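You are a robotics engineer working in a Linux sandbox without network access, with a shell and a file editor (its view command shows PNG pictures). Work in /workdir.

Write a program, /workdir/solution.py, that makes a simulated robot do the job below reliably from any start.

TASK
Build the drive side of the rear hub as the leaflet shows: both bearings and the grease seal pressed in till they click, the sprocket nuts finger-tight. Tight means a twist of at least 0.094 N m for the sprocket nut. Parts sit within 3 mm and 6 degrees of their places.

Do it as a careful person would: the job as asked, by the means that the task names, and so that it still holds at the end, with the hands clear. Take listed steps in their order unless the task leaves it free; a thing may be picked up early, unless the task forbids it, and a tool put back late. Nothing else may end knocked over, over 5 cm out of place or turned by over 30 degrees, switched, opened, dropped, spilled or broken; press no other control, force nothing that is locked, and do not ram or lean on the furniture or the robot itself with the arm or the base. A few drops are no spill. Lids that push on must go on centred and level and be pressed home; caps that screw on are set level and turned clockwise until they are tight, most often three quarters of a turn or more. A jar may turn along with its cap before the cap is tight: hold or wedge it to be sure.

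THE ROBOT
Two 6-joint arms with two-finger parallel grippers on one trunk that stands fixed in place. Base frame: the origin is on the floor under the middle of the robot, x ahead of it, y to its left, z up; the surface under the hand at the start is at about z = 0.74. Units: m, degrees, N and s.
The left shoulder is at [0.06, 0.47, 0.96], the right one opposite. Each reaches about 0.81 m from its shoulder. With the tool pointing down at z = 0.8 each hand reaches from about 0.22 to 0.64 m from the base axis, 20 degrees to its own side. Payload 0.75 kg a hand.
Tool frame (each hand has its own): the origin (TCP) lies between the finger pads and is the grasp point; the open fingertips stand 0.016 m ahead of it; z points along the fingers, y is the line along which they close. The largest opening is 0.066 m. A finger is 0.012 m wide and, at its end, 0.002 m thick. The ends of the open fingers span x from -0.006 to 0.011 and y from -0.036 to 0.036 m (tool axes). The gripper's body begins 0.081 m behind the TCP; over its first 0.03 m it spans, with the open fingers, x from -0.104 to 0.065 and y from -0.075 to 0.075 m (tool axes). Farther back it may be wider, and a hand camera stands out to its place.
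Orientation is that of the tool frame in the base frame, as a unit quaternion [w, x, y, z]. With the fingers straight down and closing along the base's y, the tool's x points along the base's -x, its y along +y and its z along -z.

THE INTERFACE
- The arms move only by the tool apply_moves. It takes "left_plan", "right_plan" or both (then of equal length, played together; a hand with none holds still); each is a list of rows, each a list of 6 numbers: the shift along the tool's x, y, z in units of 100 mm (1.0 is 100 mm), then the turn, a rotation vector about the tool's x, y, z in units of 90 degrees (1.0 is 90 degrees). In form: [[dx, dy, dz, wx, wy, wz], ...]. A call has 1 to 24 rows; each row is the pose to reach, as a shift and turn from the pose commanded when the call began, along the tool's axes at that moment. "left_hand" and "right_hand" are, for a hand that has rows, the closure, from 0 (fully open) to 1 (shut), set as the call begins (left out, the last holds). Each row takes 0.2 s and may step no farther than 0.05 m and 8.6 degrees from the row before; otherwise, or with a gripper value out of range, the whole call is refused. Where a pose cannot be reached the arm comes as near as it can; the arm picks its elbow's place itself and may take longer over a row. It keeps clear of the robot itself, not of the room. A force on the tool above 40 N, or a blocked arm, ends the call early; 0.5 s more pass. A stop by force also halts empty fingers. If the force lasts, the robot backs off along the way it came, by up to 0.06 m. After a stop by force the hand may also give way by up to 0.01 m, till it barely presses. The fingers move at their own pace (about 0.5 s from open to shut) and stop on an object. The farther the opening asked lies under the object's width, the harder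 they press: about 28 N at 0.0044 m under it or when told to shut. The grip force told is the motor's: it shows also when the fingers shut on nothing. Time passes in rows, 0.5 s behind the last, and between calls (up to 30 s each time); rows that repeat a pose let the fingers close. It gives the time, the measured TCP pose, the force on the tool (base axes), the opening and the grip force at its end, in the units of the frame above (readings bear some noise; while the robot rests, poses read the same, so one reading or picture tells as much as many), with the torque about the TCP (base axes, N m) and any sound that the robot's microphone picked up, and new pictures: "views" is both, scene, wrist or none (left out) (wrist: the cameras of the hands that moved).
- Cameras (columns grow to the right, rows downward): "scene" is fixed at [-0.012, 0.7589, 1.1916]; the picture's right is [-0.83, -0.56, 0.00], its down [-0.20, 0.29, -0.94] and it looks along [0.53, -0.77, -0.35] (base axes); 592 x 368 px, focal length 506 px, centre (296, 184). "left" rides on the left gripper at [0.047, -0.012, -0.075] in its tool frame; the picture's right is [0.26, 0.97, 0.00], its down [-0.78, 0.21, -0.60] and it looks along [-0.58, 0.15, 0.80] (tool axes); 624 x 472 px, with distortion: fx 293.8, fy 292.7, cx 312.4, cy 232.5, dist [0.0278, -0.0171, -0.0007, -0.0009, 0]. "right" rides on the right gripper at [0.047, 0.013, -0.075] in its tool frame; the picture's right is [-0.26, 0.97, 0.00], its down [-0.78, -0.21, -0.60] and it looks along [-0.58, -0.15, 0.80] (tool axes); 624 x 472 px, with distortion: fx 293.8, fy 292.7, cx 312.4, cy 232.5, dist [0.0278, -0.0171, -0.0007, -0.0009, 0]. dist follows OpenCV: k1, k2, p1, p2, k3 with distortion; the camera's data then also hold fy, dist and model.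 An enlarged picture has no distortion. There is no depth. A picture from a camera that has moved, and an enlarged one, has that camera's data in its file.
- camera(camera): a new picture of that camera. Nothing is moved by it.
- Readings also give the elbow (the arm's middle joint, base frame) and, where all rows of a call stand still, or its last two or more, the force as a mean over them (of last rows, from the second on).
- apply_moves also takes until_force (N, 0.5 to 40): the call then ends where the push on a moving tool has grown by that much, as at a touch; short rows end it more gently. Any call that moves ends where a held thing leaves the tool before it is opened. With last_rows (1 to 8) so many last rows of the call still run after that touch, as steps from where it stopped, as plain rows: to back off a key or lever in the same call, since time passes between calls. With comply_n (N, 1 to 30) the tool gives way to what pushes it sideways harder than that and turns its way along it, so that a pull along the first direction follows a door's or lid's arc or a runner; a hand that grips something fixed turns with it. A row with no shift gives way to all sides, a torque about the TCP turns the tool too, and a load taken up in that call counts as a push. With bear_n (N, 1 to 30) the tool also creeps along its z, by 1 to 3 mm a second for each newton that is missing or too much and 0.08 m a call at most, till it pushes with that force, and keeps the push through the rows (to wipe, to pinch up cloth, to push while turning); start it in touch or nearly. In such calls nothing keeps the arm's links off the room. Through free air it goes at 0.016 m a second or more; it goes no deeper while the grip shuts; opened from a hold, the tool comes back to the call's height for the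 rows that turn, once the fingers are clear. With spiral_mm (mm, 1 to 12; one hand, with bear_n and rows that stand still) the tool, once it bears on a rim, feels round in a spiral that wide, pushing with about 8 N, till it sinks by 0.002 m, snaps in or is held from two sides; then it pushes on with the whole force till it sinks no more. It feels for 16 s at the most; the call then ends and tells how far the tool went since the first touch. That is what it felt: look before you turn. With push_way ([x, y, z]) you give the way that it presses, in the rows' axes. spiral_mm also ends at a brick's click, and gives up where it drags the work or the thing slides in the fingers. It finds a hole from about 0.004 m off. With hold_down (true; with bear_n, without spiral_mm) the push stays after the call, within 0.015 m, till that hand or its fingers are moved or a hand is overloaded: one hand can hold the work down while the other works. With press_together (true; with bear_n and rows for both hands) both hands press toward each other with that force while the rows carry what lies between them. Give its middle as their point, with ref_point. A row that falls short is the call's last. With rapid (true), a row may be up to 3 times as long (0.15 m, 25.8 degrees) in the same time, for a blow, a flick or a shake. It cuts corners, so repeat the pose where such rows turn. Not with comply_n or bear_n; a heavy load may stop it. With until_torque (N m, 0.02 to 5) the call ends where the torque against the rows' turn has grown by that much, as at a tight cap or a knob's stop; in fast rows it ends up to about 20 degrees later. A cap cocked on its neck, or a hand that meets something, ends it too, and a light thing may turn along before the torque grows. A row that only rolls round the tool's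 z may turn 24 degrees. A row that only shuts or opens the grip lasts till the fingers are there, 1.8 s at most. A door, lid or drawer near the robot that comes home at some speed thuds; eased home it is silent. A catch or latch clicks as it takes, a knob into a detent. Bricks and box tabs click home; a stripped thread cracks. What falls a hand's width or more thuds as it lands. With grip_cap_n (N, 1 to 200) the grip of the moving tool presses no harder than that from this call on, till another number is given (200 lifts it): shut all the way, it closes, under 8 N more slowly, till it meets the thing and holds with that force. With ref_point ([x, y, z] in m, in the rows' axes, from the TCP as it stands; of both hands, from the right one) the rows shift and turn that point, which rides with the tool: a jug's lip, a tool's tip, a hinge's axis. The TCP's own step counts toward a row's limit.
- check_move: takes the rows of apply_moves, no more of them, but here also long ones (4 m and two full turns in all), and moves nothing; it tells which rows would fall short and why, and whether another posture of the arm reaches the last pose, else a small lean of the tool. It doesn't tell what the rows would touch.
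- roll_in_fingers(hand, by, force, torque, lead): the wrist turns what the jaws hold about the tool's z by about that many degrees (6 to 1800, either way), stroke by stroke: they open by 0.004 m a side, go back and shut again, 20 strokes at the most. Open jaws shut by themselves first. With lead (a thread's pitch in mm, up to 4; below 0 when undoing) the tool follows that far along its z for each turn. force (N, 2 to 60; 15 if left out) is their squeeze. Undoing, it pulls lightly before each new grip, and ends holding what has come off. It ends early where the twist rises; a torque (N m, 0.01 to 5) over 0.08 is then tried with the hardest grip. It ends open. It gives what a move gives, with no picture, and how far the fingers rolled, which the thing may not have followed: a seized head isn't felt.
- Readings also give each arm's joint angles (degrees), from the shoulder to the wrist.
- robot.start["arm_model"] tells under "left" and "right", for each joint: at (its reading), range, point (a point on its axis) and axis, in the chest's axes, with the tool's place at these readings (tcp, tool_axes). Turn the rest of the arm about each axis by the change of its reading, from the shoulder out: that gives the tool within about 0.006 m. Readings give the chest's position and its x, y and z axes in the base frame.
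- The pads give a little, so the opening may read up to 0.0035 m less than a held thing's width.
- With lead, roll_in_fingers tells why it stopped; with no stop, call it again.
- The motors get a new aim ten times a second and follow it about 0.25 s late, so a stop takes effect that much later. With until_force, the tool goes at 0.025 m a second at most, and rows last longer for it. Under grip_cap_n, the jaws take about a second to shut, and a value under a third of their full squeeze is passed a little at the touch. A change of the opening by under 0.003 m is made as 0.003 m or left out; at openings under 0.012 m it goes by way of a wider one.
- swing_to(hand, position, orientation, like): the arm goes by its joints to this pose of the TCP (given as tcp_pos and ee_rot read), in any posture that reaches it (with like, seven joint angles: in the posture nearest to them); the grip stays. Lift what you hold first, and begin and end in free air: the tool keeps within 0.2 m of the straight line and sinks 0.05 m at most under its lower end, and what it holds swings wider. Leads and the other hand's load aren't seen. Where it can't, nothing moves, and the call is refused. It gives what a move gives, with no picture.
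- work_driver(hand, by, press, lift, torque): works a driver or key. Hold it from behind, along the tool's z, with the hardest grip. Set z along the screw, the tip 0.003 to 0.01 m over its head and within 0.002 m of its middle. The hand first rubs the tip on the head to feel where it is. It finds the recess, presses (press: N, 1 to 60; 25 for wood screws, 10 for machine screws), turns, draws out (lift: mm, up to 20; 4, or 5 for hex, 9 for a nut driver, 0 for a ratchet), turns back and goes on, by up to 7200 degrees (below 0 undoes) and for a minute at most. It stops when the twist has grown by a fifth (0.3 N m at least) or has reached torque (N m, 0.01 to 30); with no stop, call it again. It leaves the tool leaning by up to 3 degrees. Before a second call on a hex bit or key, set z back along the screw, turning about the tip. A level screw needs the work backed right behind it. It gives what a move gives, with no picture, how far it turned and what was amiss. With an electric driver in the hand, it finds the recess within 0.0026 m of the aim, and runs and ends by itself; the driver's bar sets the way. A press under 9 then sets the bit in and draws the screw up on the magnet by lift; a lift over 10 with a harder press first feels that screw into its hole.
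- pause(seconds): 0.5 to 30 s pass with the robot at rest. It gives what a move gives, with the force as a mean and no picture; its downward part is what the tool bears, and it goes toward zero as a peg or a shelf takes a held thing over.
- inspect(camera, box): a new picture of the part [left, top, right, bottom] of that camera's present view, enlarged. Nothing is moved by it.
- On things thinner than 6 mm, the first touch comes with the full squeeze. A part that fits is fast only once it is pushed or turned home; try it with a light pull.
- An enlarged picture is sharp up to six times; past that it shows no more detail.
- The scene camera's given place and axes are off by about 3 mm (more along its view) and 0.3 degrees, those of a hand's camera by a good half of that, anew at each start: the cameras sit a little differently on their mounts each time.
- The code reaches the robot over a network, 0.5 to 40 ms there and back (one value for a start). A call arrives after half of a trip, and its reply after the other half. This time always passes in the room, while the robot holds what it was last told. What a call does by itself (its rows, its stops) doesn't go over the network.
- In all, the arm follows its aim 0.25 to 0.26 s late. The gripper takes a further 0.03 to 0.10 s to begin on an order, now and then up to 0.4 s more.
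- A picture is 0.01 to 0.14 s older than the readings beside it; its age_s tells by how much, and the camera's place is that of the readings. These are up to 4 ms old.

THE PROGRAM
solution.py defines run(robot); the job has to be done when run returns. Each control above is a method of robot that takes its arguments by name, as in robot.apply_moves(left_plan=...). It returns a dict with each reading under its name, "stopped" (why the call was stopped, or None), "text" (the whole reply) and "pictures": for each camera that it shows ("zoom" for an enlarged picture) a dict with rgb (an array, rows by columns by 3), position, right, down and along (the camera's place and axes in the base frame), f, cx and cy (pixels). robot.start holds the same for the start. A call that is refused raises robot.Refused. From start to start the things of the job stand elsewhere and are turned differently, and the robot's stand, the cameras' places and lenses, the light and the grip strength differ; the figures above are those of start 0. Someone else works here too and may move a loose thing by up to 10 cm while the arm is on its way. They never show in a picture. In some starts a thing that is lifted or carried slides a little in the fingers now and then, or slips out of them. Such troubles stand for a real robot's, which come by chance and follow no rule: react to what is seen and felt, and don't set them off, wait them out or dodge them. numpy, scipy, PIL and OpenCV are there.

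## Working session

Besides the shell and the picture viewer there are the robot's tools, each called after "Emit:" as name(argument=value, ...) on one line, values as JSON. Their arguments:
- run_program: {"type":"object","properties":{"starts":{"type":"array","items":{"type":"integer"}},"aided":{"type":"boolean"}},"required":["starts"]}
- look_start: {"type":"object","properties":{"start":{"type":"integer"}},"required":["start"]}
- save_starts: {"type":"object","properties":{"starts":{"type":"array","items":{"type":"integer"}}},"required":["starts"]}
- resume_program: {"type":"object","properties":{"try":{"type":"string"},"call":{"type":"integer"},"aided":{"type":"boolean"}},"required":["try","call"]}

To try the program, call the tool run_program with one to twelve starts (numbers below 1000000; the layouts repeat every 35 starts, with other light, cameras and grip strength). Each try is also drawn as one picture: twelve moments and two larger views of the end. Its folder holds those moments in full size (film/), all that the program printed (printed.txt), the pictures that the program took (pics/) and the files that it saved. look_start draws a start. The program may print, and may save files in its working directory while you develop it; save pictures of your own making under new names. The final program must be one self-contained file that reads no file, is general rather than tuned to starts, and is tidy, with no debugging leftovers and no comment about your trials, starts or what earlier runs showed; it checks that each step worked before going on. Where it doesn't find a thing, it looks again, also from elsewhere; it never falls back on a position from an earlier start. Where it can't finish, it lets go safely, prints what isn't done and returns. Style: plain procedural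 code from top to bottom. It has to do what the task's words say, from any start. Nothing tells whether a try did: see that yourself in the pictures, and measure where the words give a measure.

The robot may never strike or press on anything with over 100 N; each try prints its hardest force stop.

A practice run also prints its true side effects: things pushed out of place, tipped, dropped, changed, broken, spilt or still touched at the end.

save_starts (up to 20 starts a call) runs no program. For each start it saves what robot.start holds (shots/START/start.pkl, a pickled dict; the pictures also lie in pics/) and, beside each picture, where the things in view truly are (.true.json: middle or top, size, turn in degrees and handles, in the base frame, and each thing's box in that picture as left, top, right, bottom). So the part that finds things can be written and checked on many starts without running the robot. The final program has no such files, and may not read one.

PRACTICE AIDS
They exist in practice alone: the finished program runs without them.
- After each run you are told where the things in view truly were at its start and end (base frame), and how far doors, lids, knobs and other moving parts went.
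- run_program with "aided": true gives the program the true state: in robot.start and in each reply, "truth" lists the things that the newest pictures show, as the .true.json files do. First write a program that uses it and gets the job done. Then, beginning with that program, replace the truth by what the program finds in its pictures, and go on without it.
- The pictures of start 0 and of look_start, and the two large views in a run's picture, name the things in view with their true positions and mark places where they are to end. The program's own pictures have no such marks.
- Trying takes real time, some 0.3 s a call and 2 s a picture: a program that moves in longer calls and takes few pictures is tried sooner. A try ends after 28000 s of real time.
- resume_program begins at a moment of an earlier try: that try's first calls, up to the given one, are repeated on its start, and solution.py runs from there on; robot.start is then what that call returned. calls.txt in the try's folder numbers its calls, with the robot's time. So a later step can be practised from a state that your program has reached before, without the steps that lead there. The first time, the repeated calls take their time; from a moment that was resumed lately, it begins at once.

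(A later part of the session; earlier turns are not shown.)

```bash
cd /workdir; cat src/10_geometry.py src/20_shapes.py src/45_parts.py
```

```text
import itertools
import math
from types import SimpleNamespace

import cv2
import numpy as np
from scipy.spatial.transform import Rotation

MM = 0.001
DEG = math.pi / 180
UP = np.array([0.0, 0.0, 1.0])
ORIGIN = np.eye(4)


# ---------------------------------------------------------------- poses (4 x 4 matrices)

def unit(v):
    v = np.asarray(v, float)
    return v / (np.linalg.norm(v, axis=-1, keepdims=True) + 1e-12)


def turn(vector):
    return cv2.Rodrigues(np.array(vector, float))[0]


def spin(axis, angles):
    """Rotation matrices about the y (1) or z (2) axis, for any array of angles."""
    i, j = (2, 0) if axis == 1 else (0, 1)
    result = np.zeros(np.shape(angles) + (3, 3))
    result[..., axis, axis] = 1
    result[..., i, i] = result[..., j, j] = np.cos(angles)
    result[..., j, i] = np.sin(angles)
    result[..., i, j] = -result[..., j, i]
    return result


def turn_vector(rotation):
    return Rotation.from_matrix(rotation).as_rotvec()


def pose_of(position=(0, 0, 0), rotation=None):
    pose = np.eye(4)
    pose[:3, 3] = position
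    if rotation is not None:
        pose[:3, :3] = rotation
    return pose


def inverse(pose):
    return pose_of(-pose[:3, :3].T @ pose[:3, 3], pose[:3, :3].T)


def carry(pose, points):
    return np.asarray(points) @ pose[:3, :3].T + pose[:3, 3]


def shifted(pose, shift):
    return pose_of(pose[:3, 3] + shift, pose[:3, :3])


def nudged(pose, step):
    """The pose shifted by step[:3] and turned about its own origin by step[3:], in outer axes."""
    return pose_of(pose[:3, 3] + step[:3], turn(step[3:]) @ pose[:3, :3])


def step_between(start, end):
    return np.r_[end[:3, 3] - start[:3, 3], turn_vector(end[:3, :3] @ start[:3, :3].T)]


def turn_onto(a, b):
    """The smallest rotation that takes direction a to direction b."""
    axis = np.cross(a, b)
    if np.linalg.norm(axis) < 1e-9:
        axis = np.cross(a, [0.6, 0.8, 0.1])
    return turn(unit(axis) * angle_between(a, b))


def angle_between(a, b):
    return math.atan2(np.linalg.norm(np.cross(a, b)), float(np.dot(a, b)))


def wrapped(angle, period=2 * math.pi):
    return (angle + period / 2) % period - period / 2


def heading(angle):
    return np.array([math.cos(angle), math.sin(angle), 0.0])


def bearing_of(vector):
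    return math.atan2(vector[1], vector[0])


def cross_matrix(v):
    return np.array([[0, -v[2], v[1]], [v[2], 0, -v[0]], [-v[1], v[0], 0]])


def lever(offset):
    """Takes a shift and turn about one point to the same motion about another that lies `offset` away."""
    return np.block([[np.eye(3), -cross_matrix(offset)], [np.zeros((3, 3)), np.eye(3)]])


# ---------------------------------------------------------------- solids, given in millimetres

def lathe(profile, x=0.0, y=0.0, paint="grey"):
    """A solid of revolution; the (radius, height) corners run counter-clockwise."""
    corners = np.array(profile, float) * MM
    ahead = np.roll(corners, -1, 0)
    normals = unit((ahead - corners)[:, ::-1] * [1, -1])
    centre = np.array([x, y, 0.0]) * MM
    points, tangents, outward = [], [], []
    for (radius, height), normal in zip(corners, unit(normals + np.roll(normals, 1, 0))):
        if radius > 0:
            angles = np.linspace(0, 2 * math.pi, 20 if radius < 5 * MM else 48 if radius < 15 * MM else 96, endpoint=False)
            radial = np.c_[np.cos(angles), np.sin(angles), 0 * angles]
            points.append(centre + radius * radial + height * UP)
            tangents.append(np.cross(UP, radial))
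            outward.append(normal[0] * radial + normal[1] * UP)
    return SimpleNamespace(round=True, corners=corners, ahead=ahead, normals=normals, centre=centre, paint=paint,
                           points=np.vstack(points), tangents=np.vstack(tangents), outward=np.vstack(outward), cord=0.0)


def cord_ring(radius, cord, paint):
    """A ring of round cord, which shows no edges but its silhouette."""
    solid = lathe(polygon(cord, 6, 30 * DEG, (radius, cord)), paint=paint)
    solid.cord, solid.radius = cord * MM, radius * MM
    return solid


def prism(outline, bottom, top, paint="grey", spacing=2.0, bevel=0.0, holes=()):
    """An upright prism with bevelled top edges; the (x, y) corners of each loop run counter-clockwise."""
    loops = [np.array(outline, float) * MM] + [np.array(hole, float)[::-1] * MM for hole in holes]
    corners, ahead, behind = (np.vstack([np.roll(loop, k, 0) for loop in loops]) for k in (0, -1, 1))
    normals, before = (unit(side[:, ::-1] * [1, -1]) for side in (ahead - corners, corners - behind))
    bottom, top, bevel = bottom * MM, top * MM, bevel * MM
    inset = corners - bevel * (normals + before) / (1 + (normals * before).sum(1, keepdims=True))
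    lines = []
    for k, (a, b, normal) in enumerate(zip(corners, ahead, normals)):
        lines.append((np.r_[a, top - bevel], np.r_[b, top - bevel], np.r_[normal, 1]))
        lines.append((np.r_[a, bottom], np.r_[b, bottom], np.r_[normal, 0.5]))
        if bevel:
            lines.append((np.r_[inset[k], top], np.r_[inset[(k + 1) % len(inset)], top], UP))
        if normal @ before[k] < 0.8 and top - bottom > 7 * MM:
            lines.append((np.r_[a, bottom], np.r_[a, top - bevel], np.r_[normal + before[k], 0]))
    points, tangents, outward = line_samples(lines, spacing * MM)
    return SimpleNamespace(round=False, corners=corners, ahead=ahead, normals=normals, bottom=bottom, top=top,
                           bevel=bevel, paint=paint, points=points, tangents=tangents, outward=outward, cord=0.0)


def line_samples(lines, spacing):
    points, tangents, outward = [np.zeros((0, 3))], [np.zeros((0, 3))], [np.zeros((0, 3))]
    for a, b, normal in lines:
        count = max(1, round(float(np.linalg.norm(b - a)) / spacing))
        points.append(a + (np.arange(count)[:, None] + 0.5) / count * (b - a))
        tangents.append(np.tile(unit(b - a), (count, 1)))
        outward.append(np.tile(unit(normal), (count, 1)))
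    return np.vstack(points), np.vstack(tangents), np.vstack(outward)


def ring_profile(inner, outer, bottom, top, inner_chamfer, outer_chamfer):
    a, b = inner_chamfer, outer_chamfer
    return [(inner + a, bottom), (outer - b, bottom), (outer, bottom + b), (outer, top - b), (outer - b, top),
            (inner + a, top), (inner, top - a), (inner, bottom + a)]


def rectangle(x0, x1, y0, y1, angle=0.0):
    return np.array([(x0, y0), (x1, y0), (x1, y1), (x0, y1)]) @ turn(UP * angle)[:2, :2].T


def polygon(radius, count, angle=0.0, middle=(0, 0)):
    return [(radius * heading(angle + k * 2 * math.pi / count))[:2] + middle for k in range(count)]


def flank_lines(solid, eye):
    """Where the walls of a solid of revolution turn away from an eye."""
    eye = eye - solid.centre
    distance, towards = math.hypot(eye[0], eye[1]) + 1e-9, bearing_of(eye)
    lines = []
    for a, b, (n_r, n_z) in zip(solid.corners, solid.ahead, solid.normals):
        if abs(n_r) > 0.5 and a[0] > 0 and abs(b[1] - a[1]) > 2.5 * MM:
            cosine = (a[0] - n_z / n_r * (eye[2] - a[1])) / distance
            if n_r > 0 and abs(cosine) < 1:
                for side in (-1, 1):
                    radial = heading(towards + side * math.acos(cosine))
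                    lines.append((solid.centre + a[0] * radial + a[1] * UP, solid.centre + b[0] * radial + b[1] * UP,
                                  n_r * radial + n_z * UP))
    return lines


def edges_of(solid, eye):
    """Points, directions and outward normals of the edges and silhouettes of a solid for an eye."""
    if solid.cord:
        radial = spin(2, np.arange(0, 360, 3) * DEG)[:, :, 0]
        core, tangents = solid.radius * radial + solid.cord * UP, np.cross(UP, radial)
        outward = unit(np.cross(tangents, eye - core))
        return [(core + side * solid.cord * outward, tangents, side * outward) for side in (-1, 1)]
    flanks = [line_samples(flank_lines(solid, eye), 1.2 * MM)] if solid.round else []
    return [(solid.points, solid.tangents, solid.outward)] + flanks


def first_hit(solid, starts, ways):
    """For each ray start + t * way the least t > 0 at which it meets the solid's skin, or infinity."""
    a, b = solid.corners, solid.ahead
    z0, dz = starts[:, 2:], ways[:, 2:] + 1e-12
    with np.errstate(divide="ignore", invalid="ignore"):
        if solid.round:
            flat, way = starts[:, :2] - solid.centre[:2], ways[:, :2]
            pp, pw, ww = ((u * v).sum(1, keepdims=True) for u, v in ((flat, flat), (flat, way), (way, way)))
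            level = np.abs(b[:, 1] - a[:, 1]) < 1e-9
            t = (a[level, 1] - z0) / dz
            radius = np.sqrt(pp + 2 * pw * t + ww * t * t)
            hits = [np.where((radius - a[level, 0]) * (radius - b[level, 0]) <= 0, t, np.inf)]
            wall = ~level & (a[:, 0] + b[:, 0] > 0)
            a, b = a[wall], b[wall]
            slope = (b[:, 0] - a[:, 0]) / (b[:, 1] - a[:, 1])
            r0, dr = a[:, 0] + slope * (z0 - a[:, 1]), slope * dz
            qa, qb, qc = ww - dr * dr, pw - r0 * dr, pp - r0 * r0
            root = np.sqrt(qb * qb - qa * qc)
            for t in ((-qb - root) / qa, (-qb + root) / qa):
                height = z0 + t * dz
                hits.append(np.where((height - a[:, 1]) * (height - b[:, 1]) <= 0, t, np.inf))
        else:
            side, top = b - a, solid.top - solid.bevel
            dx, dy = a[:, 0] - starts[:, :1], a[:, 1] - starts[:, 1:2]
            cross = ways[:, :1] * side[:, 1] - ways[:, 1:2] * side[:, 0]
            t = (dx * side[:, 1] - dy * side[:, 0]) / cross
            along = (dx * ways[:, 1:2] - dy * ways[:, :1]) / cross
            crossing = (along >= 0) & (along < 1)
            height = z0 + t * dz
            hits = [np.where(crossing & (height >= solid.bottom) & (height <= top), t, np.inf)]
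            for level in (solid.bottom, top):
                cap = (level - z0) / dz
                hits.append(np.where((crossing & (t > cap)).sum(1, keepdims=True) % 2 == 1, cap, np.inf))
        hits = np.hstack(hits)
        return np.where(hits > 0, hits, np.inf).min(1)


def polygon_distance(solid, flat):
    """Signed distance of plane points to a solid's section."""
    a, side = solid.corners, solid.ahead - solid.corners
    dx, dy = flat[:, :1] - a[:, 0], flat[:, 1:] - a[:, 1]
    along = np.clip((dx * side[:, 0] + dy * side[:, 1]) / ((side ** 2).sum(1) + 1e-18), 0, 1)
    squares = (dx - along * side[:, 0]) ** 2 + (dy - along * side[:, 1]) ** 2
    crossings = ((dy >= 0) != (dy >= side[:, 1])) & ((dx * side[:, 1] - dy * side[:, 0]) * side[:, 1] < 0)
    skin = (a[:, 0] + solid.ahead[:, 0] > 0) | (not solid.round)
    return np.sqrt(squares[:, skin].min(1)) * (1 - 2 * (crossings.sum(1) % 2))


def distance_to(solid, points):
    if solid.round:
        return polygon_distance(solid, np.c_[np.hypot(*(points - solid.centre).T[:2]), points[:, 2]])
    aside = polygon_distance(solid, points[:, :2])
    above = np.maximum(solid.bottom - points[:, 2], points[:, 2] - solid.top)
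    return np.hypot(np.maximum(aside, 0), np.maximum(above, 0)) + np.minimum(np.maximum(aside, above), 0)


def clearance(clouds, radii, bodies, enough):
    """For each cloud of balls its least distance to the bodies (solids and a pose each), up to `enough`."""
    count, size = clouds.shape[:2]
    least = np.full(count, enough)
    points, radii = clouds.reshape(-1, 3), np.tile(radii, count)
    order = np.argsort(points[:, 2] - radii)
    points, radii, owners = points[order], radii[order], order // size
    feet, reach = points[:, 2] - radii, radii + enough
    for solids, pose in bodies:
        for solid in solids:
            hull = carry(pose, solid.points)
            low, high = hull.min(0), hull.max(0)
            near = np.arange(np.searchsorted(feet, high[2] + enough))
            for axis in (1, 0):
                near = near[np.abs(points[near, axis] - (low + high)[axis] / 2) < (high - low)[axis] / 2 + reach[near]]
            if len(near):
                np.minimum.at(least, owners[near], distance_to(solid, carry(inverse(pose), points[near])) - radii[near])
    return least


def hidden_by(solids, points, eye):
    """Which points an eye cannot see for these solids (all in the solids' frame)."""
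    hidden = np.zeros(len(points), bool)
    for solid in solids:
        rest = np.flatnonzero(~hidden)
        hidden[rest] = first_hit(solid, points[rest], eye - points[rest]) < 1
    return hidden


# ---------------------------------------------------------------- the hub, its tray and the parts

HUB = [lathe([(0, 50), (6, 50), (6, 127.5), (4.5, 129), (0, 129)]),
       lathe([(10.3, 19.5), (75, 19.5), (75, 22.5), (62.5, 22.5), (62.5, 53), (75, 53), (75, 56), (65, 56), (65, 83.3),
              (64.3, 84), (60.1, 84), (58.9, 82.8), (58.9, 61), (29, 61), (29, 79), (28, 80), (23, 80), (23, 85.4),
              (22.3, 86.1), (19.7, 86.1), (18.7, 85.1), (18.7, 74), (11.3, 74), (10.3, 73)]),
       prism(rectangle(-95, 95, -85, 85), 0, 9.7, "blue", spacing=4.1)]
HUB += [prism(rectangle(27, 61, -3.05, 3.05, (45 + 90 * k) * DEG), 61, 81, spacing=2.3, bevel=1.5) for k in range(4)]
SLAB = [prism(rectangle(-189.8, 119.8, -389.9, 389.9), -9, 0, spacing=3.1)]
TRAY = [prism(rectangle(-189.8, 119.8, y, y + 11.5), 0, 19.3, spacing=3.1) for y in (378.4, -389.9)]
TRAY += [lathe([(0, 0), (25.5, 0), (25.5, 14.2), (22.5, 14.2), (22.5, 16), (0, 16)], 70, 300)]
PROPS = [lathe([(31, 0), (48, 0), (48, 9.8), (31, 9.8)], -107, -270)]
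TABLE = -9 * MM
STUDS = [50 * heading(k * 90 * DEG)[:2] for k in range(4)]
RUBBER_HALF = np.array([(-13.55, 3.6), (14, 3.6), (11.9, 15.9), (7.4, 27.1), (0, 37.9), (-13.55, 24.8)])
TEETH = [(radius * heading((k + share) * 2 * math.pi / 34))[:2] for k in range(34)
         for share, radius in ((-0.08, 72.2), (0.08, 72.2), (0.3, 65.5), (0.5, 64.5), (0.7, 65.5))]


def bearing_solids(inner, outer, shield, paint):
    return [lathe([(inner + 0.7, 0), (shield[0], 0), (shield[1], 0), (outer - 0.8, 0), (outer, 0.8), (outer, 11.2),
                   (outer - 0.8, 12), (shield[1], 12), (shield[0], 12), (inner + 0.7, 12), (inner, 11.3), (inner, 0.7)],
                  paint=paint)]


def kind_of(solids, mass, spots=((0, 0),), top=None, folds=0, flips=False):
    """`spots` are places on a part's top for a fingertip to push on, and `folds` is the number of turns about its
    axis that leave it the same, 0 for a round one."""
    points = np.vstack([solid.points for solid in solids])
    skin = points[np.unique(np.round(points / (2.5 * MM)), axis=0, return_index=True)[1]]
    height, radius = points[:, 2].max(), np.hypot(*points.T[:2]).max()
    return SimpleNamespace(solids=solids, mass=mass, folds=folds, flips=flips, skin=skin, height=height, radius=radius,
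                           reach=math.hypot(radius, height / 2),
                           spots=np.c_[np.array(spots) * MM, np.full(len(spots), top * MM if top else height)])


KINDS = {
    "hub": kind_of(HUB, 1.0, folds=1),
    "tube": kind_of([lathe(ring_profile(6.2, 9.75, 0, 46.5, 1, 0.8), paint="black")], 0.06, polygon(8.3, 12), flips=True),
    "hub bearing": kind_of(bearing_solids(6.15, 18.5, (9, 15.65), "red"), 0.06, polygon(14, 12), flips=True),
    "rubber": kind_of([prism(RUBBER_HALF, 1.1, 20, "black", 1.4, 1.15),
                       prism(RUBBER_HALF[::-1] * [1, -1], 1.1, 20, "black", 1.4, 1.15),
                       prism(rectangle(-12.2, 12.6, -3.6, 3.6), 0, 4.6, "black")], 0.03,
                      [(x, side * y) for x, y in ((-8, 11), (7, 10), (-8, 22), (2, 25)) for side in (-1, 1)], folds=1),
    "O-ring": kind_of([cord_ring(25, 1.5, "green")], 0.002, polygon(25.5, 16), flips=True),
    "sleeve": kind_of([lathe([(6.65, 0), (11.2, 0), (11.5, 0.3), (11.5, 2.5), (8.3, 2.5), (8.3, 13.7), (7.5, 14.5),
                              (6.65, 14.5), (6.25, 14.1), (6.25, 0.4)], paint="brass")], 0.015, polygon(7.6, 12)),
    "carrier": kind_of([lathe([(16, 17.3), (62.5, 17.3), (62.5, 20.6), (61.5, 21.6), (26.9, 21.6), (26.9, 38.2),
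                               (26.4, 38.7), (20.2, 38.7), (20.2, 19.7), (16, 19.7)])]
                       + [lathe([(0, 21.6), (3.8, 21.6), (3.8, 39.2), (3, 40), (0, 40)], *stud, "black") for stud in STUDS]
                       + [prism(rectangle(32, 57, -3, 3, k * 90 * DEG), 0, 17.3, spacing=4) for k in range(4)], 0.25,
                       polygon(50, 8, 22.5 * DEG), 21.6, folds=4),
    "carrier bearing": kind_of(bearing_solids(8.55, 20, (11.2, 17.35), "blue"), 0.065, polygon(14.5, 12), flips=True),
    "seal": kind_of([lathe(ring_profile(12.4, 20, 0, 7.7, 1.2, 0.4), paint="brown")], 0.008, polygon(16.5, 12), flips=True),
    "collar": kind_of([lathe(ring_profile(6.2, 12, 0, 20, 1, 1))], 0.05, polygon(9.3, 12), flips=True),
    "sprocket": kind_of([prism(TEETH, 0, 5.9, spacing=3.7, holes=[polygon(27.7, 40)] + [
        polygon(4.4, 12, middle=stud) for stud in STUDS] + [
        polygon(11.3, 24, middle=49 * heading((45 + k * 90) * DEG)[:2]) for k in range(4)])], 0.3,
                        polygon(58, 8, 20 * DEG), folds=2),
    "nut": kind_of([lathe([(4.3, 0), (8.15, 0), (8.15, 1.2), (4.3, 1.2)], paint="brass"),
                    prism(polygon(7.5, 6), 1.2, 10, "brass", 0.9, holes=[polygon(4.3, 20)])], 0.008, folds=6),
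    "driver": kind_of([lathe([(0, 0), (18, 0), (18, 51), (21, 51), (21, 60), (19, 62), (0, 62)], paint="yellow")], 0.08),
}


def middle_of(kind, pose):
    return carry(pose, UP * KINDS[kind].height / 2)


def obstacles(*ignored):
    return [(TRAY + PROPS, ORIGIN)] + [(KINDS[thing.kind].solids, thing.pose) for thing in cell.things
                                       if not any(thing is other for other in ignored)]


def floor_under(points, margin=0.0):
    """The height of the tray or the table under each point."""
    corners = SLAB[0].corners
    inside = (points[..., :2] > corners.min(0) - margin) & (points[..., :2] < corners.max(0) + margin)
    return np.where(inside.all(-1), 0.0, TABLE)
```

```bash
cd /workdir; cat src/30_hand_shape.py src/40_vision.py src/50_arm.py
```

```text
# Cross-sections of a finger in the tool's frame: z, least x, most x, inner y, outer y (from the finger's tip).
FINGER = np.array([(16, -3.5, 8.5, 0, 2), (0, -8, 12, 1, 8.5), (-20, -14.5, 16, 3, 16.5), (-36, -20, 20, 4.5, 23),
                   (-43, -23, 26, 5.2, 25), (-52, -25, 28, 6, 26), (-72, -22, 22, 4, 25)]) * MM


def finger_sections(gap):
    """The corners of those cross-sections, by finger, section and corner."""
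    return np.array([[[(x, side * (gap / 2 + y), z) for x in (x0, x1) for y in (y0, y1)]
                      for z, x0, x1, y0, y1 in FINGER] for side in (-1, 1)])


def mask_fingers(view, tool, gap):
    view.blind = np.zeros(view.rgb.shape[:2], np.uint8) if view.blind is None else view.blind
    margin = 2 * round(view.focal[0] * 0.008) + 1
    for finger in pixels_of(view, carry(tool, finger_sections(gap))):
        for near, far in zip(finger, finger[1:]):
            hull = cv2.convexHull(np.round(np.clip(np.vstack([near, far]), -9000, 9000)).astype(np.int32))
            cv2.fillConvexPoly(view.blind, hull, 1)
            cv2.polylines(view.blind, [hull], True, 1, margin)


def hand_balls():
    """Balls (x, y, z, radius) that fill one finger, measured from its tip's inner face, and the hand's body."""
    finger = []
    for z in np.array([16, 13.5, 11, 8, 4, 0, -5, -10, -16, -22, -29, -36, -43, -52, -62, -72]) * MM:
        x0, x1, y0, y1 = (np.interp(-z, -FINGER[:, 0], column) for column in FINGER.T[1:])
        finger += [(x, y, z, max(0.0, -0.04 * z)) for x in np.linspace(x0, x1, 5) for y in (y0, y1)]
    body = [(x, y, z, 13) for x in (-16, 16) for y in np.linspace(-67, 67, 9) for z in (-86, -102)]
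    body += [(56, y, -85, 18) for y in (-13, 0, 13)]
    body += [(x, y, z, 14) for x, z in ((-58, -118), (-75, -113), (-92, -108), (-102, -121)) for y in (-14, 0, 14)]
    body += [(0, 0, z, 45) for z in (-135, -170, -205)]
    return np.array(finger), np.array(body) * MM


FINGER_BALLS, BODY_BALLS = hand_balls()


def hand_cloud(gap):
    """The balls of the whole hand, for one opening or an array of them."""
    finger = FINGER_BALLS + np.multiply.outer(gap, [[0, 0.5, 0, 0]])
    return np.concatenate([finger, finger * [1, -1, 1, 1], BODY_BALLS + 0 * finger[..., :1, :]], -2)


# ---------------------------------------------------------------- pictures and the fitting of outlines

def view_of(picture):
    """A picture with its optics; `pose` is the camera's (x right, y down, z along) in the base frame."""
    axes = Rotation.from_matrix(np.array([picture["right"], picture["down"], picture["along"]]).T).as_matrix()
    rgb = np.asarray(picture["rgb"])
    return SimpleNamespace(rgb=rgb, tone=np.sqrt(rgb.astype(np.float32) / 255 + 0.01), fields={}, blind=None,
                           pose=pose_of(picture["position"], axes), size=np.array(rgb.shape[1::-1]),
                           focal=np.array([picture["f"], picture.get("fy", picture["f"])], float),
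                           centre=np.array([picture["cx"], picture["cy"]], float) - PIXEL_MIDDLE,
                           lens=np.array(picture.get("dist", np.zeros(5)), float))


PIXEL_MIDDLE = 0.5


def pixels_of(view, points):
    """Pixels of points in the base frame; those behind the camera land far outside of the picture."""
    local = (np.asarray(points) - view.pose[:3, 3]) @ view.pose[:3, :3]
    flat = np.clip(local[..., :2] / np.maximum(local[..., 2:], 1e-4), -50, 50)
    if view.lens.any():
        k1, k2, p1, p2 = view.lens[:4]
        x, y = flat[..., :1], flat[..., 1:]
        rr = np.minimum(x * x + y * y, 2.5)
        flat = flat * (1 + k1 * rr + k2 * rr * rr) + np.concatenate(
            [2 * p1 * x * y + p2 * (rr + 2 * x * x), p1 * (rr + 2 * y * y) + 2 * p2 * x * y], -1)
    return flat * view.focal + view.centre


def rays_of(view, pixels):
    flat = (np.asarray(pixels, float).reshape(-1, 2) - view.centre) / view.focal
    if view.lens.any():
        flat = cv2.undistortPoints(flat[:, None], np.eye(3), view.lens)[:, 0]
    return unit(np.c_[flat, np.ones(len(flat))]) @ view.pose[:3, :3].T


def on_level(view, pixels, height):
    rays = rays_of(view, pixels)
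    return view.pose[:3, 3] + rays * (height - view.pose[2, 3]) / np.minimum(rays[:, 2:], -1e-3)


def sample(image, pixels):
    pixels = np.asarray(pixels, np.float32)
    flat = pixels.reshape(-1, 2)
    padded = np.vstack([flat, np.zeros((-len(flat) % 512 + 512, 2), np.float32)]).reshape(-1, 512, 2)
    values = cv2.remap(image, padded, None, cv2.INTER_LINEAR, borderMode=cv2.BORDER_REPLICATE)
    return values.reshape((-1,) + image.shape[2:])[:len(flat)].reshape(pixels.shape[:-1] + image.shape[2:])


def in_sight(view, pixels):
    inside = np.all((pixels > 3) & (pixels < view.size - 4), -1)
    if view.blind is not None:
        at = np.clip(pixels, 0, view.size - 1).astype(int)
        inside &= view.blind[at[..., 1], at[..., 0]] == 0
    return inside


def edge_field(view, blur):
    """Per pixel the direction of the edge there as a doubled angle, of a length near 1 on clear edges."""
    if blur not in view.fields:
        smooth = cv2.GaussianBlur(view.tone, (0, 0), 0.8)
        gx, gy = (cv2.Sobel(smooth, cv2.CV_32F, *order, scale=1 / 8) for order in ((1, 0), (0, 1)))
        power = (gx * gx + gy * gy).mean(2)
        floor = max(12 * float(np.quantile(power[::4, ::4], 0.3)), 0.006 ** 2)
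        field = np.dstack([(gx * gx - gy * gy).mean(2), (2 * gx * gy).mean(2)]) / (power + floor)[..., None]
        view.fields[blur] = cv2.GaussianBlur(field, (0, 0), blur) if blur else field
    return view.fields[blur]


def outline(view, solids, pose, screens=(), most=700):
    """Points (in the body's frame) and directions of the edges of a body that a view should show."""
    eye = carry(inverse(pose), view.pose[:3, 3])
    points, tangents, outward = map(np.vstack, zip(*[edges for solid in solids for edges in edges_of(solid, eye)]))
    keep = np.flatnonzero(in_sight(view, pixels_of(view, carry(pose, points))))
    keep = keep[np.linspace(0, len(keep) - 1, min(len(keep), 3 * most)).astype(int)]
    probes = points + 0.15 * MM * outward
    keep = keep[~hidden_by(solids, probes[keep], eye)]
    for others, their_pose in screens:
        relative = inverse(their_pose) @ pose
        keep = keep[~hidden_by(others, carry(relative, probes[keep]), carry(relative, eye))]
    return points[keep], tangents[keep]


def drawn(view, points, tangents, pose):
    """Pixels of outline points and the unit normals to the outline there."""
    pixels = pixels_of(view, carry(pose, points))
    along = unit(pixels_of(view, carry(pose, points + 0.05 * MM * tangents)) - pixels)
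    return pixels, along[:, ::-1] * [1, -1]


def agreement(view, pixels, normals, blur=0):
    """Per outline point, how well the picture has an edge of that direction there (-1 to 1)."""
    doubled = np.stack([normals[..., 0] ** 2 - normals[..., 1] ** 2, 2 * normals[..., 0] * normals[..., 1]], -1)
    return (sample(edge_field(view, blur), pixels) * doubled).sum(-1) * in_sight(view, pixels)


def best_shift(view, pixels, normals, reach):
    """The shift in the picture, up to `reach` pixels, that lays an outline best on the edges."""
    every = max(1, len(pixels) // 250)
    pixels, normals = pixels[::every], normals[::every]
    stride = max(1.0, reach / 16)
    steps = np.arange(-reach, reach + 0.1, stride)
    shifts = np.stack(np.meshgrid(steps, steps), -1).reshape(-1, 2)
    scores = agreement(view, pixels + shifts[:, None], normals, 1 if stride < 2 else 2).mean(1)
    return shifts[scores.argmax()]


def edges_across(view, pixels, normals, reach):
    """Offsets along each normal of the picture's edges within `reach` pixels, and their weights."""
    offsets = np.arange(-reach - 2, reach + 2.1, 0.5)
    line = pixels[:, None] + offsets[:, None] * normals[:, None]
    side = normals[:, None, ::-1] * [1, -1]
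    tones = sum(sample(view.tone, line + k * side) for k in (-1, 0, 1)) / 3
    slope = np.linalg.norm(tones[:, 3:] - tones[:, :-3] + tones[:, 2:-1] - tones[:, 1:-2], axis=2)
    before, here, after = slope[:, :-2], slope[:, 1:-1], slope[:, 2:]
    where = offsets[2:-3] + 0.25 + 0.25 * (after - before) / np.maximum(2 * here - before - after, 1e-9)
    peak = (here > before) & (here >= after)
    where = np.where(peak, where, 0)
    clarity = agreement(view, pixels[:, None] + where[..., None] * normals[:, None], normals[:, None])
    return where, peak * np.clip(clarity, 0, 1) ** 2 * np.minimum(here / 0.12, 1) ** 0.5


def pixel_slopes(view, points, normals, origin):
    """How far outline points move along their normals per shift and turn (about origin) of the body."""
    base = pixels_of(view, points)
    slopes = np.stack([((pixels_of(view, points + 1e-5 * axis) - base) * normals).sum(1) / 1e-5
                       for axis in np.eye(3)], 1)
    return np.c_[slopes, np.cross(points - origin, slopes)]


def firmness(shift, tilt, axes=ORIGIN[:3, :3], pivot=(0, 0, 0)):
    """The information matrix of a pose known to these standard deviations, along the given axes and about a
    pivot that lies so far from its origin."""
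    both = lever(pivot).T @ np.kron(np.eye(2), axes)
    return both @ np.diag(1 / np.r_[np.ones(3) * shift, np.ones(3) * tilt] ** 2) @ both.T


def fit(views, solids, pose, firm, screens=(), search=0, reaches=(7, 4, 3), expected=None):
    """Lay a body's outline on the edges of the views, held to the expected pose with the information `firm`.
    The result has the pose, the share of the outline that met an edge, its count and its information."""
    expected = pose if expected is None else expected
    result = SimpleNamespace(pose=pose, share=0.0, count=0, firm=np.zeros((6, 6)))
    if search:
        view = views[0]
        pixels, normals = drawn(view, *outline(view, solids, pose, screens), pose)
        if len(pixels) < 12:
            return result
        shift = best_shift(view, pixels, normals, search)
        points = carry(pose, outline(view, solids, pose, screens)[0])
        slopes = pixel_slopes(view, points, normals, pose[:3, 3])
        pose = nudged(pose, np.linalg.solve(slopes.T @ slopes + 0.05 * firm, slopes.T @ (normals @ shift)))
    for reach in reaches:
        slopes, where, weight = [], [], []
        for view in views:
            points, tangents = outline(view, solids, pose, screens)
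            if len(points):
                pixels, normals = drawn(view, points, tangents, pose)
                slopes.append(pixel_slopes(view, carry(pose, points), normals, pose[:3, 3]))
                for store, values in zip((where, weight), edges_across(view, pixels, normals, reach)):
                    store.append(values)
        if sum(map(len, slopes)) < 12:
            return result
        slopes, where, weight = np.vstack(slopes), np.vstack(where), np.vstack(weight)
        trust = min(1.0, 60 / len(slopes))
        step, pull = np.zeros(6), step_between(pose, expected)
        for width in np.geomspace(reach / 2.2, max(0.7, reach / 6), 8):
            miss = where - (slopes @ step)[:, None]
            vote = weight * np.exp(-0.5 * (miss / width) ** 2)
            vote /= vote.sum(1, keepdims=True) + 0.15
            seen = slopes.T * vote.sum(1) @ slopes * trust / width ** 2
            step = np.linalg.solve(seen + firm, slopes.T @ (vote * where).sum(1) * trust / width ** 2 + firm @ pull)
        pose = nudged(pose, step)
        met = (weight * (np.abs(where - (slopes @ step)[:, None]) < 1.3)).max(1) > 0.1
        result = SimpleNamespace(pose=pose, share=float(met.mean()), count=len(met), firm=seen)
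    return result


def best_fit(view, solids, poses, firm_for, screens=(), search=12, tries=3):
    """The best of the fits that start from the most promising of many poses."""
    scores, steps = [], np.linspace(-search, search, 2 * min(6, math.ceil(search / 3)) + 1)
    shifts = np.stack(np.meshgrid(steps, steps), -1).reshape(-1, 1, 2)
    for pose in poses:
        points, tangents = outline(view, solids, pose, most=70)
        if len(points) < 12:
            scores.append(-1.0)
        else:
            pixels, normals = drawn(view, points, tangents, pose)
            scores.append(agreement(view, pixels + shifts, normals, 2 if search < 25 else 3).mean(1).max())
    fits = [fit([view], solids, poses[k], firm_for(poses[k]), screens, search, (9, 6, 4, 3))
            for k in np.argsort(scores)[:-tries - 1:-1]]
    return max(fits, key=lambda found: found.share)


# ---------------------------------------------------------------- the arms' geometry
# An arm has two chains: `told` gives poses as the robot reads them, and `true` gives them in the frame of the
# work, whose origin lies on the tray under the hub's spindle.

HANDS = ("left", "right")
LOW_JOINTS = np.array([-120, -60, 12, -165, 14, -166]) * DEG
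HIGH_JOINTS = np.array([120, 78, 150, 165, 121, 166]) * DEG


def links_of(chain, joints):
    """Elbow, wrist, tool pose and joint axes. The joints are waist, shoulder, elbow, forearm, wrist and hand."""
    waist, shoulder, elbow, forearm, wrist, hand = np.moveaxis(joints + chain.offsets, -1, 0)
    plane = chain.axes @ spin(2, waist)
    upper, lower = plane @ spin(1, shoulder), plane @ spin(1, shoulder + elbow)
    rolled = lower @ spin(2, forearm)
    tool = np.zeros(plane.shape[:-2] + (4, 4))
    tool[..., :3, :3] = rolled @ spin(1, wrist) @ spin(2, hand)
    at_elbow = chain.shoulder + chain.lengths[0] * upper[..., 2]
    at_wrist = at_elbow + chain.lengths[1] * lower[..., 2]
    tool[..., :3, 3] = at_wrist + chain.lengths[2] * tool[..., :3, 2]
    tool[..., 3, 3] = 1
    axes = np.stack([plane[..., 2], plane[..., 1], plane[..., 1], lower[..., 2], rolled[..., 1], tool[..., :3, 2]], -2)
    return at_elbow, at_wrist, tool, axes


def tool_at(chain, joints):
    return links_of(chain, joints)[2]


def jacobian(chain, joints, point=None):
    """Shift (of the TCP or another point of the hand) and turn per turn of each joint."""
    elbow, wrist, tool, axes = links_of(chain, joints)
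    pivots = np.array([chain.shoulder, chain.shoulder, elbow, wrist, wrist, wrist])
    return np.c_[np.cross(axes, (tool[:3, 3] if point is None else point) - pivots), axes].T


def joints_for(chain, tools):
    """The joint angles for any array of tool poses; out of reach they leave the joints' ranges."""
    upper, lower, hand = chain.lengths
    reach = (tools[..., :3, 3] - hand * tools[..., :3, 2] - chain.shoulder) @ chain.axes
    waist = np.arctan2(reach[..., 1], reach[..., 0])
    elbow = np.arccos(np.clip(((reach ** 2).sum(-1) - upper ** 2 - lower ** 2) / (2 * upper * lower), -1, 1))
    shoulder = (np.arctan2(np.hypot(reach[..., 0], reach[..., 1]), reach[..., 2])
                - np.arctan2(lower * np.sin(elbow), upper + lower * np.cos(elbow)))
    rest = np.swapaxes(chain.axes @ spin(2, waist) @ spin(1, shoulder + elbow), -1, -2) @ tools[..., :3, :3]
    return np.stack([waist, shoulder, elbow, np.arctan2(rest[..., 1, 2], rest[..., 0, 2]),
                     np.arccos(np.clip(rest[..., 2, 2], -1, 1)), np.arctan2(rest[..., 2, 1], -rest[..., 2, 0])],
                    -1) - chain.offsets


def joint_margin(joints):
    return np.minimum(joints - LOW_JOINTS, HIGH_JOINTS - joints).min(-1)


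def read_pose(reply, hand):
    w, x, y, z = reply[hand + "_ee_rot"]
    return pose_of(reply[hand + "_tcp_pos"], Rotation.from_quat([x, y, z, w]).as_matrix())


def new_arm(start, hand):
    model = start["arm_model"][hand]
    points = np.array(model["point"] + [model["tcp"]])[[1, 3, 5, 7]] + start["chest position"]
    told = SimpleNamespace(axes=np.eye(3), shoulder=points[0], offsets=np.zeros(6),
                           lengths=np.linalg.norm(np.diff(points, axis=0), axis=1))
    joints = joints_for(told, pose_of(points[-1], Rotation.from_matrix(np.array(model["tool_axes"]).T).as_matrix()))
    signs = np.sign((links_of(told, joints)[3] * np.delete(model["axis"], 2, 0)).sum(1))
    return SimpleNamespace(hand=hand, told=told, true=SimpleNamespace(**vars(told)), signs=signs,
                           zeros=joints - signs * np.delete(model["at"], 2) * DEG)


def read_joints(arm, reply):
    """The joint angles, refined by the finer reading of the tool's pose."""
    joints = arm.zeros + arm.signs * np.delete(reply[arm.hand + "_joint angles"], 2) * DEG
    weights = np.r_[np.ones(3) / (0.1 * MM), np.ones(3) / (0.05 * DEG)]
    slopes = jacobian(arm.told, joints) * weights[:, None]
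    miss = step_between(tool_at(arm.told, joints), read_pose(reply, arm.hand)) * weights
    return joints + np.linalg.solve(slopes.T @ slopes + np.eye(6) / (0.035 * DEG) ** 2, slopes.T @ miss)
```

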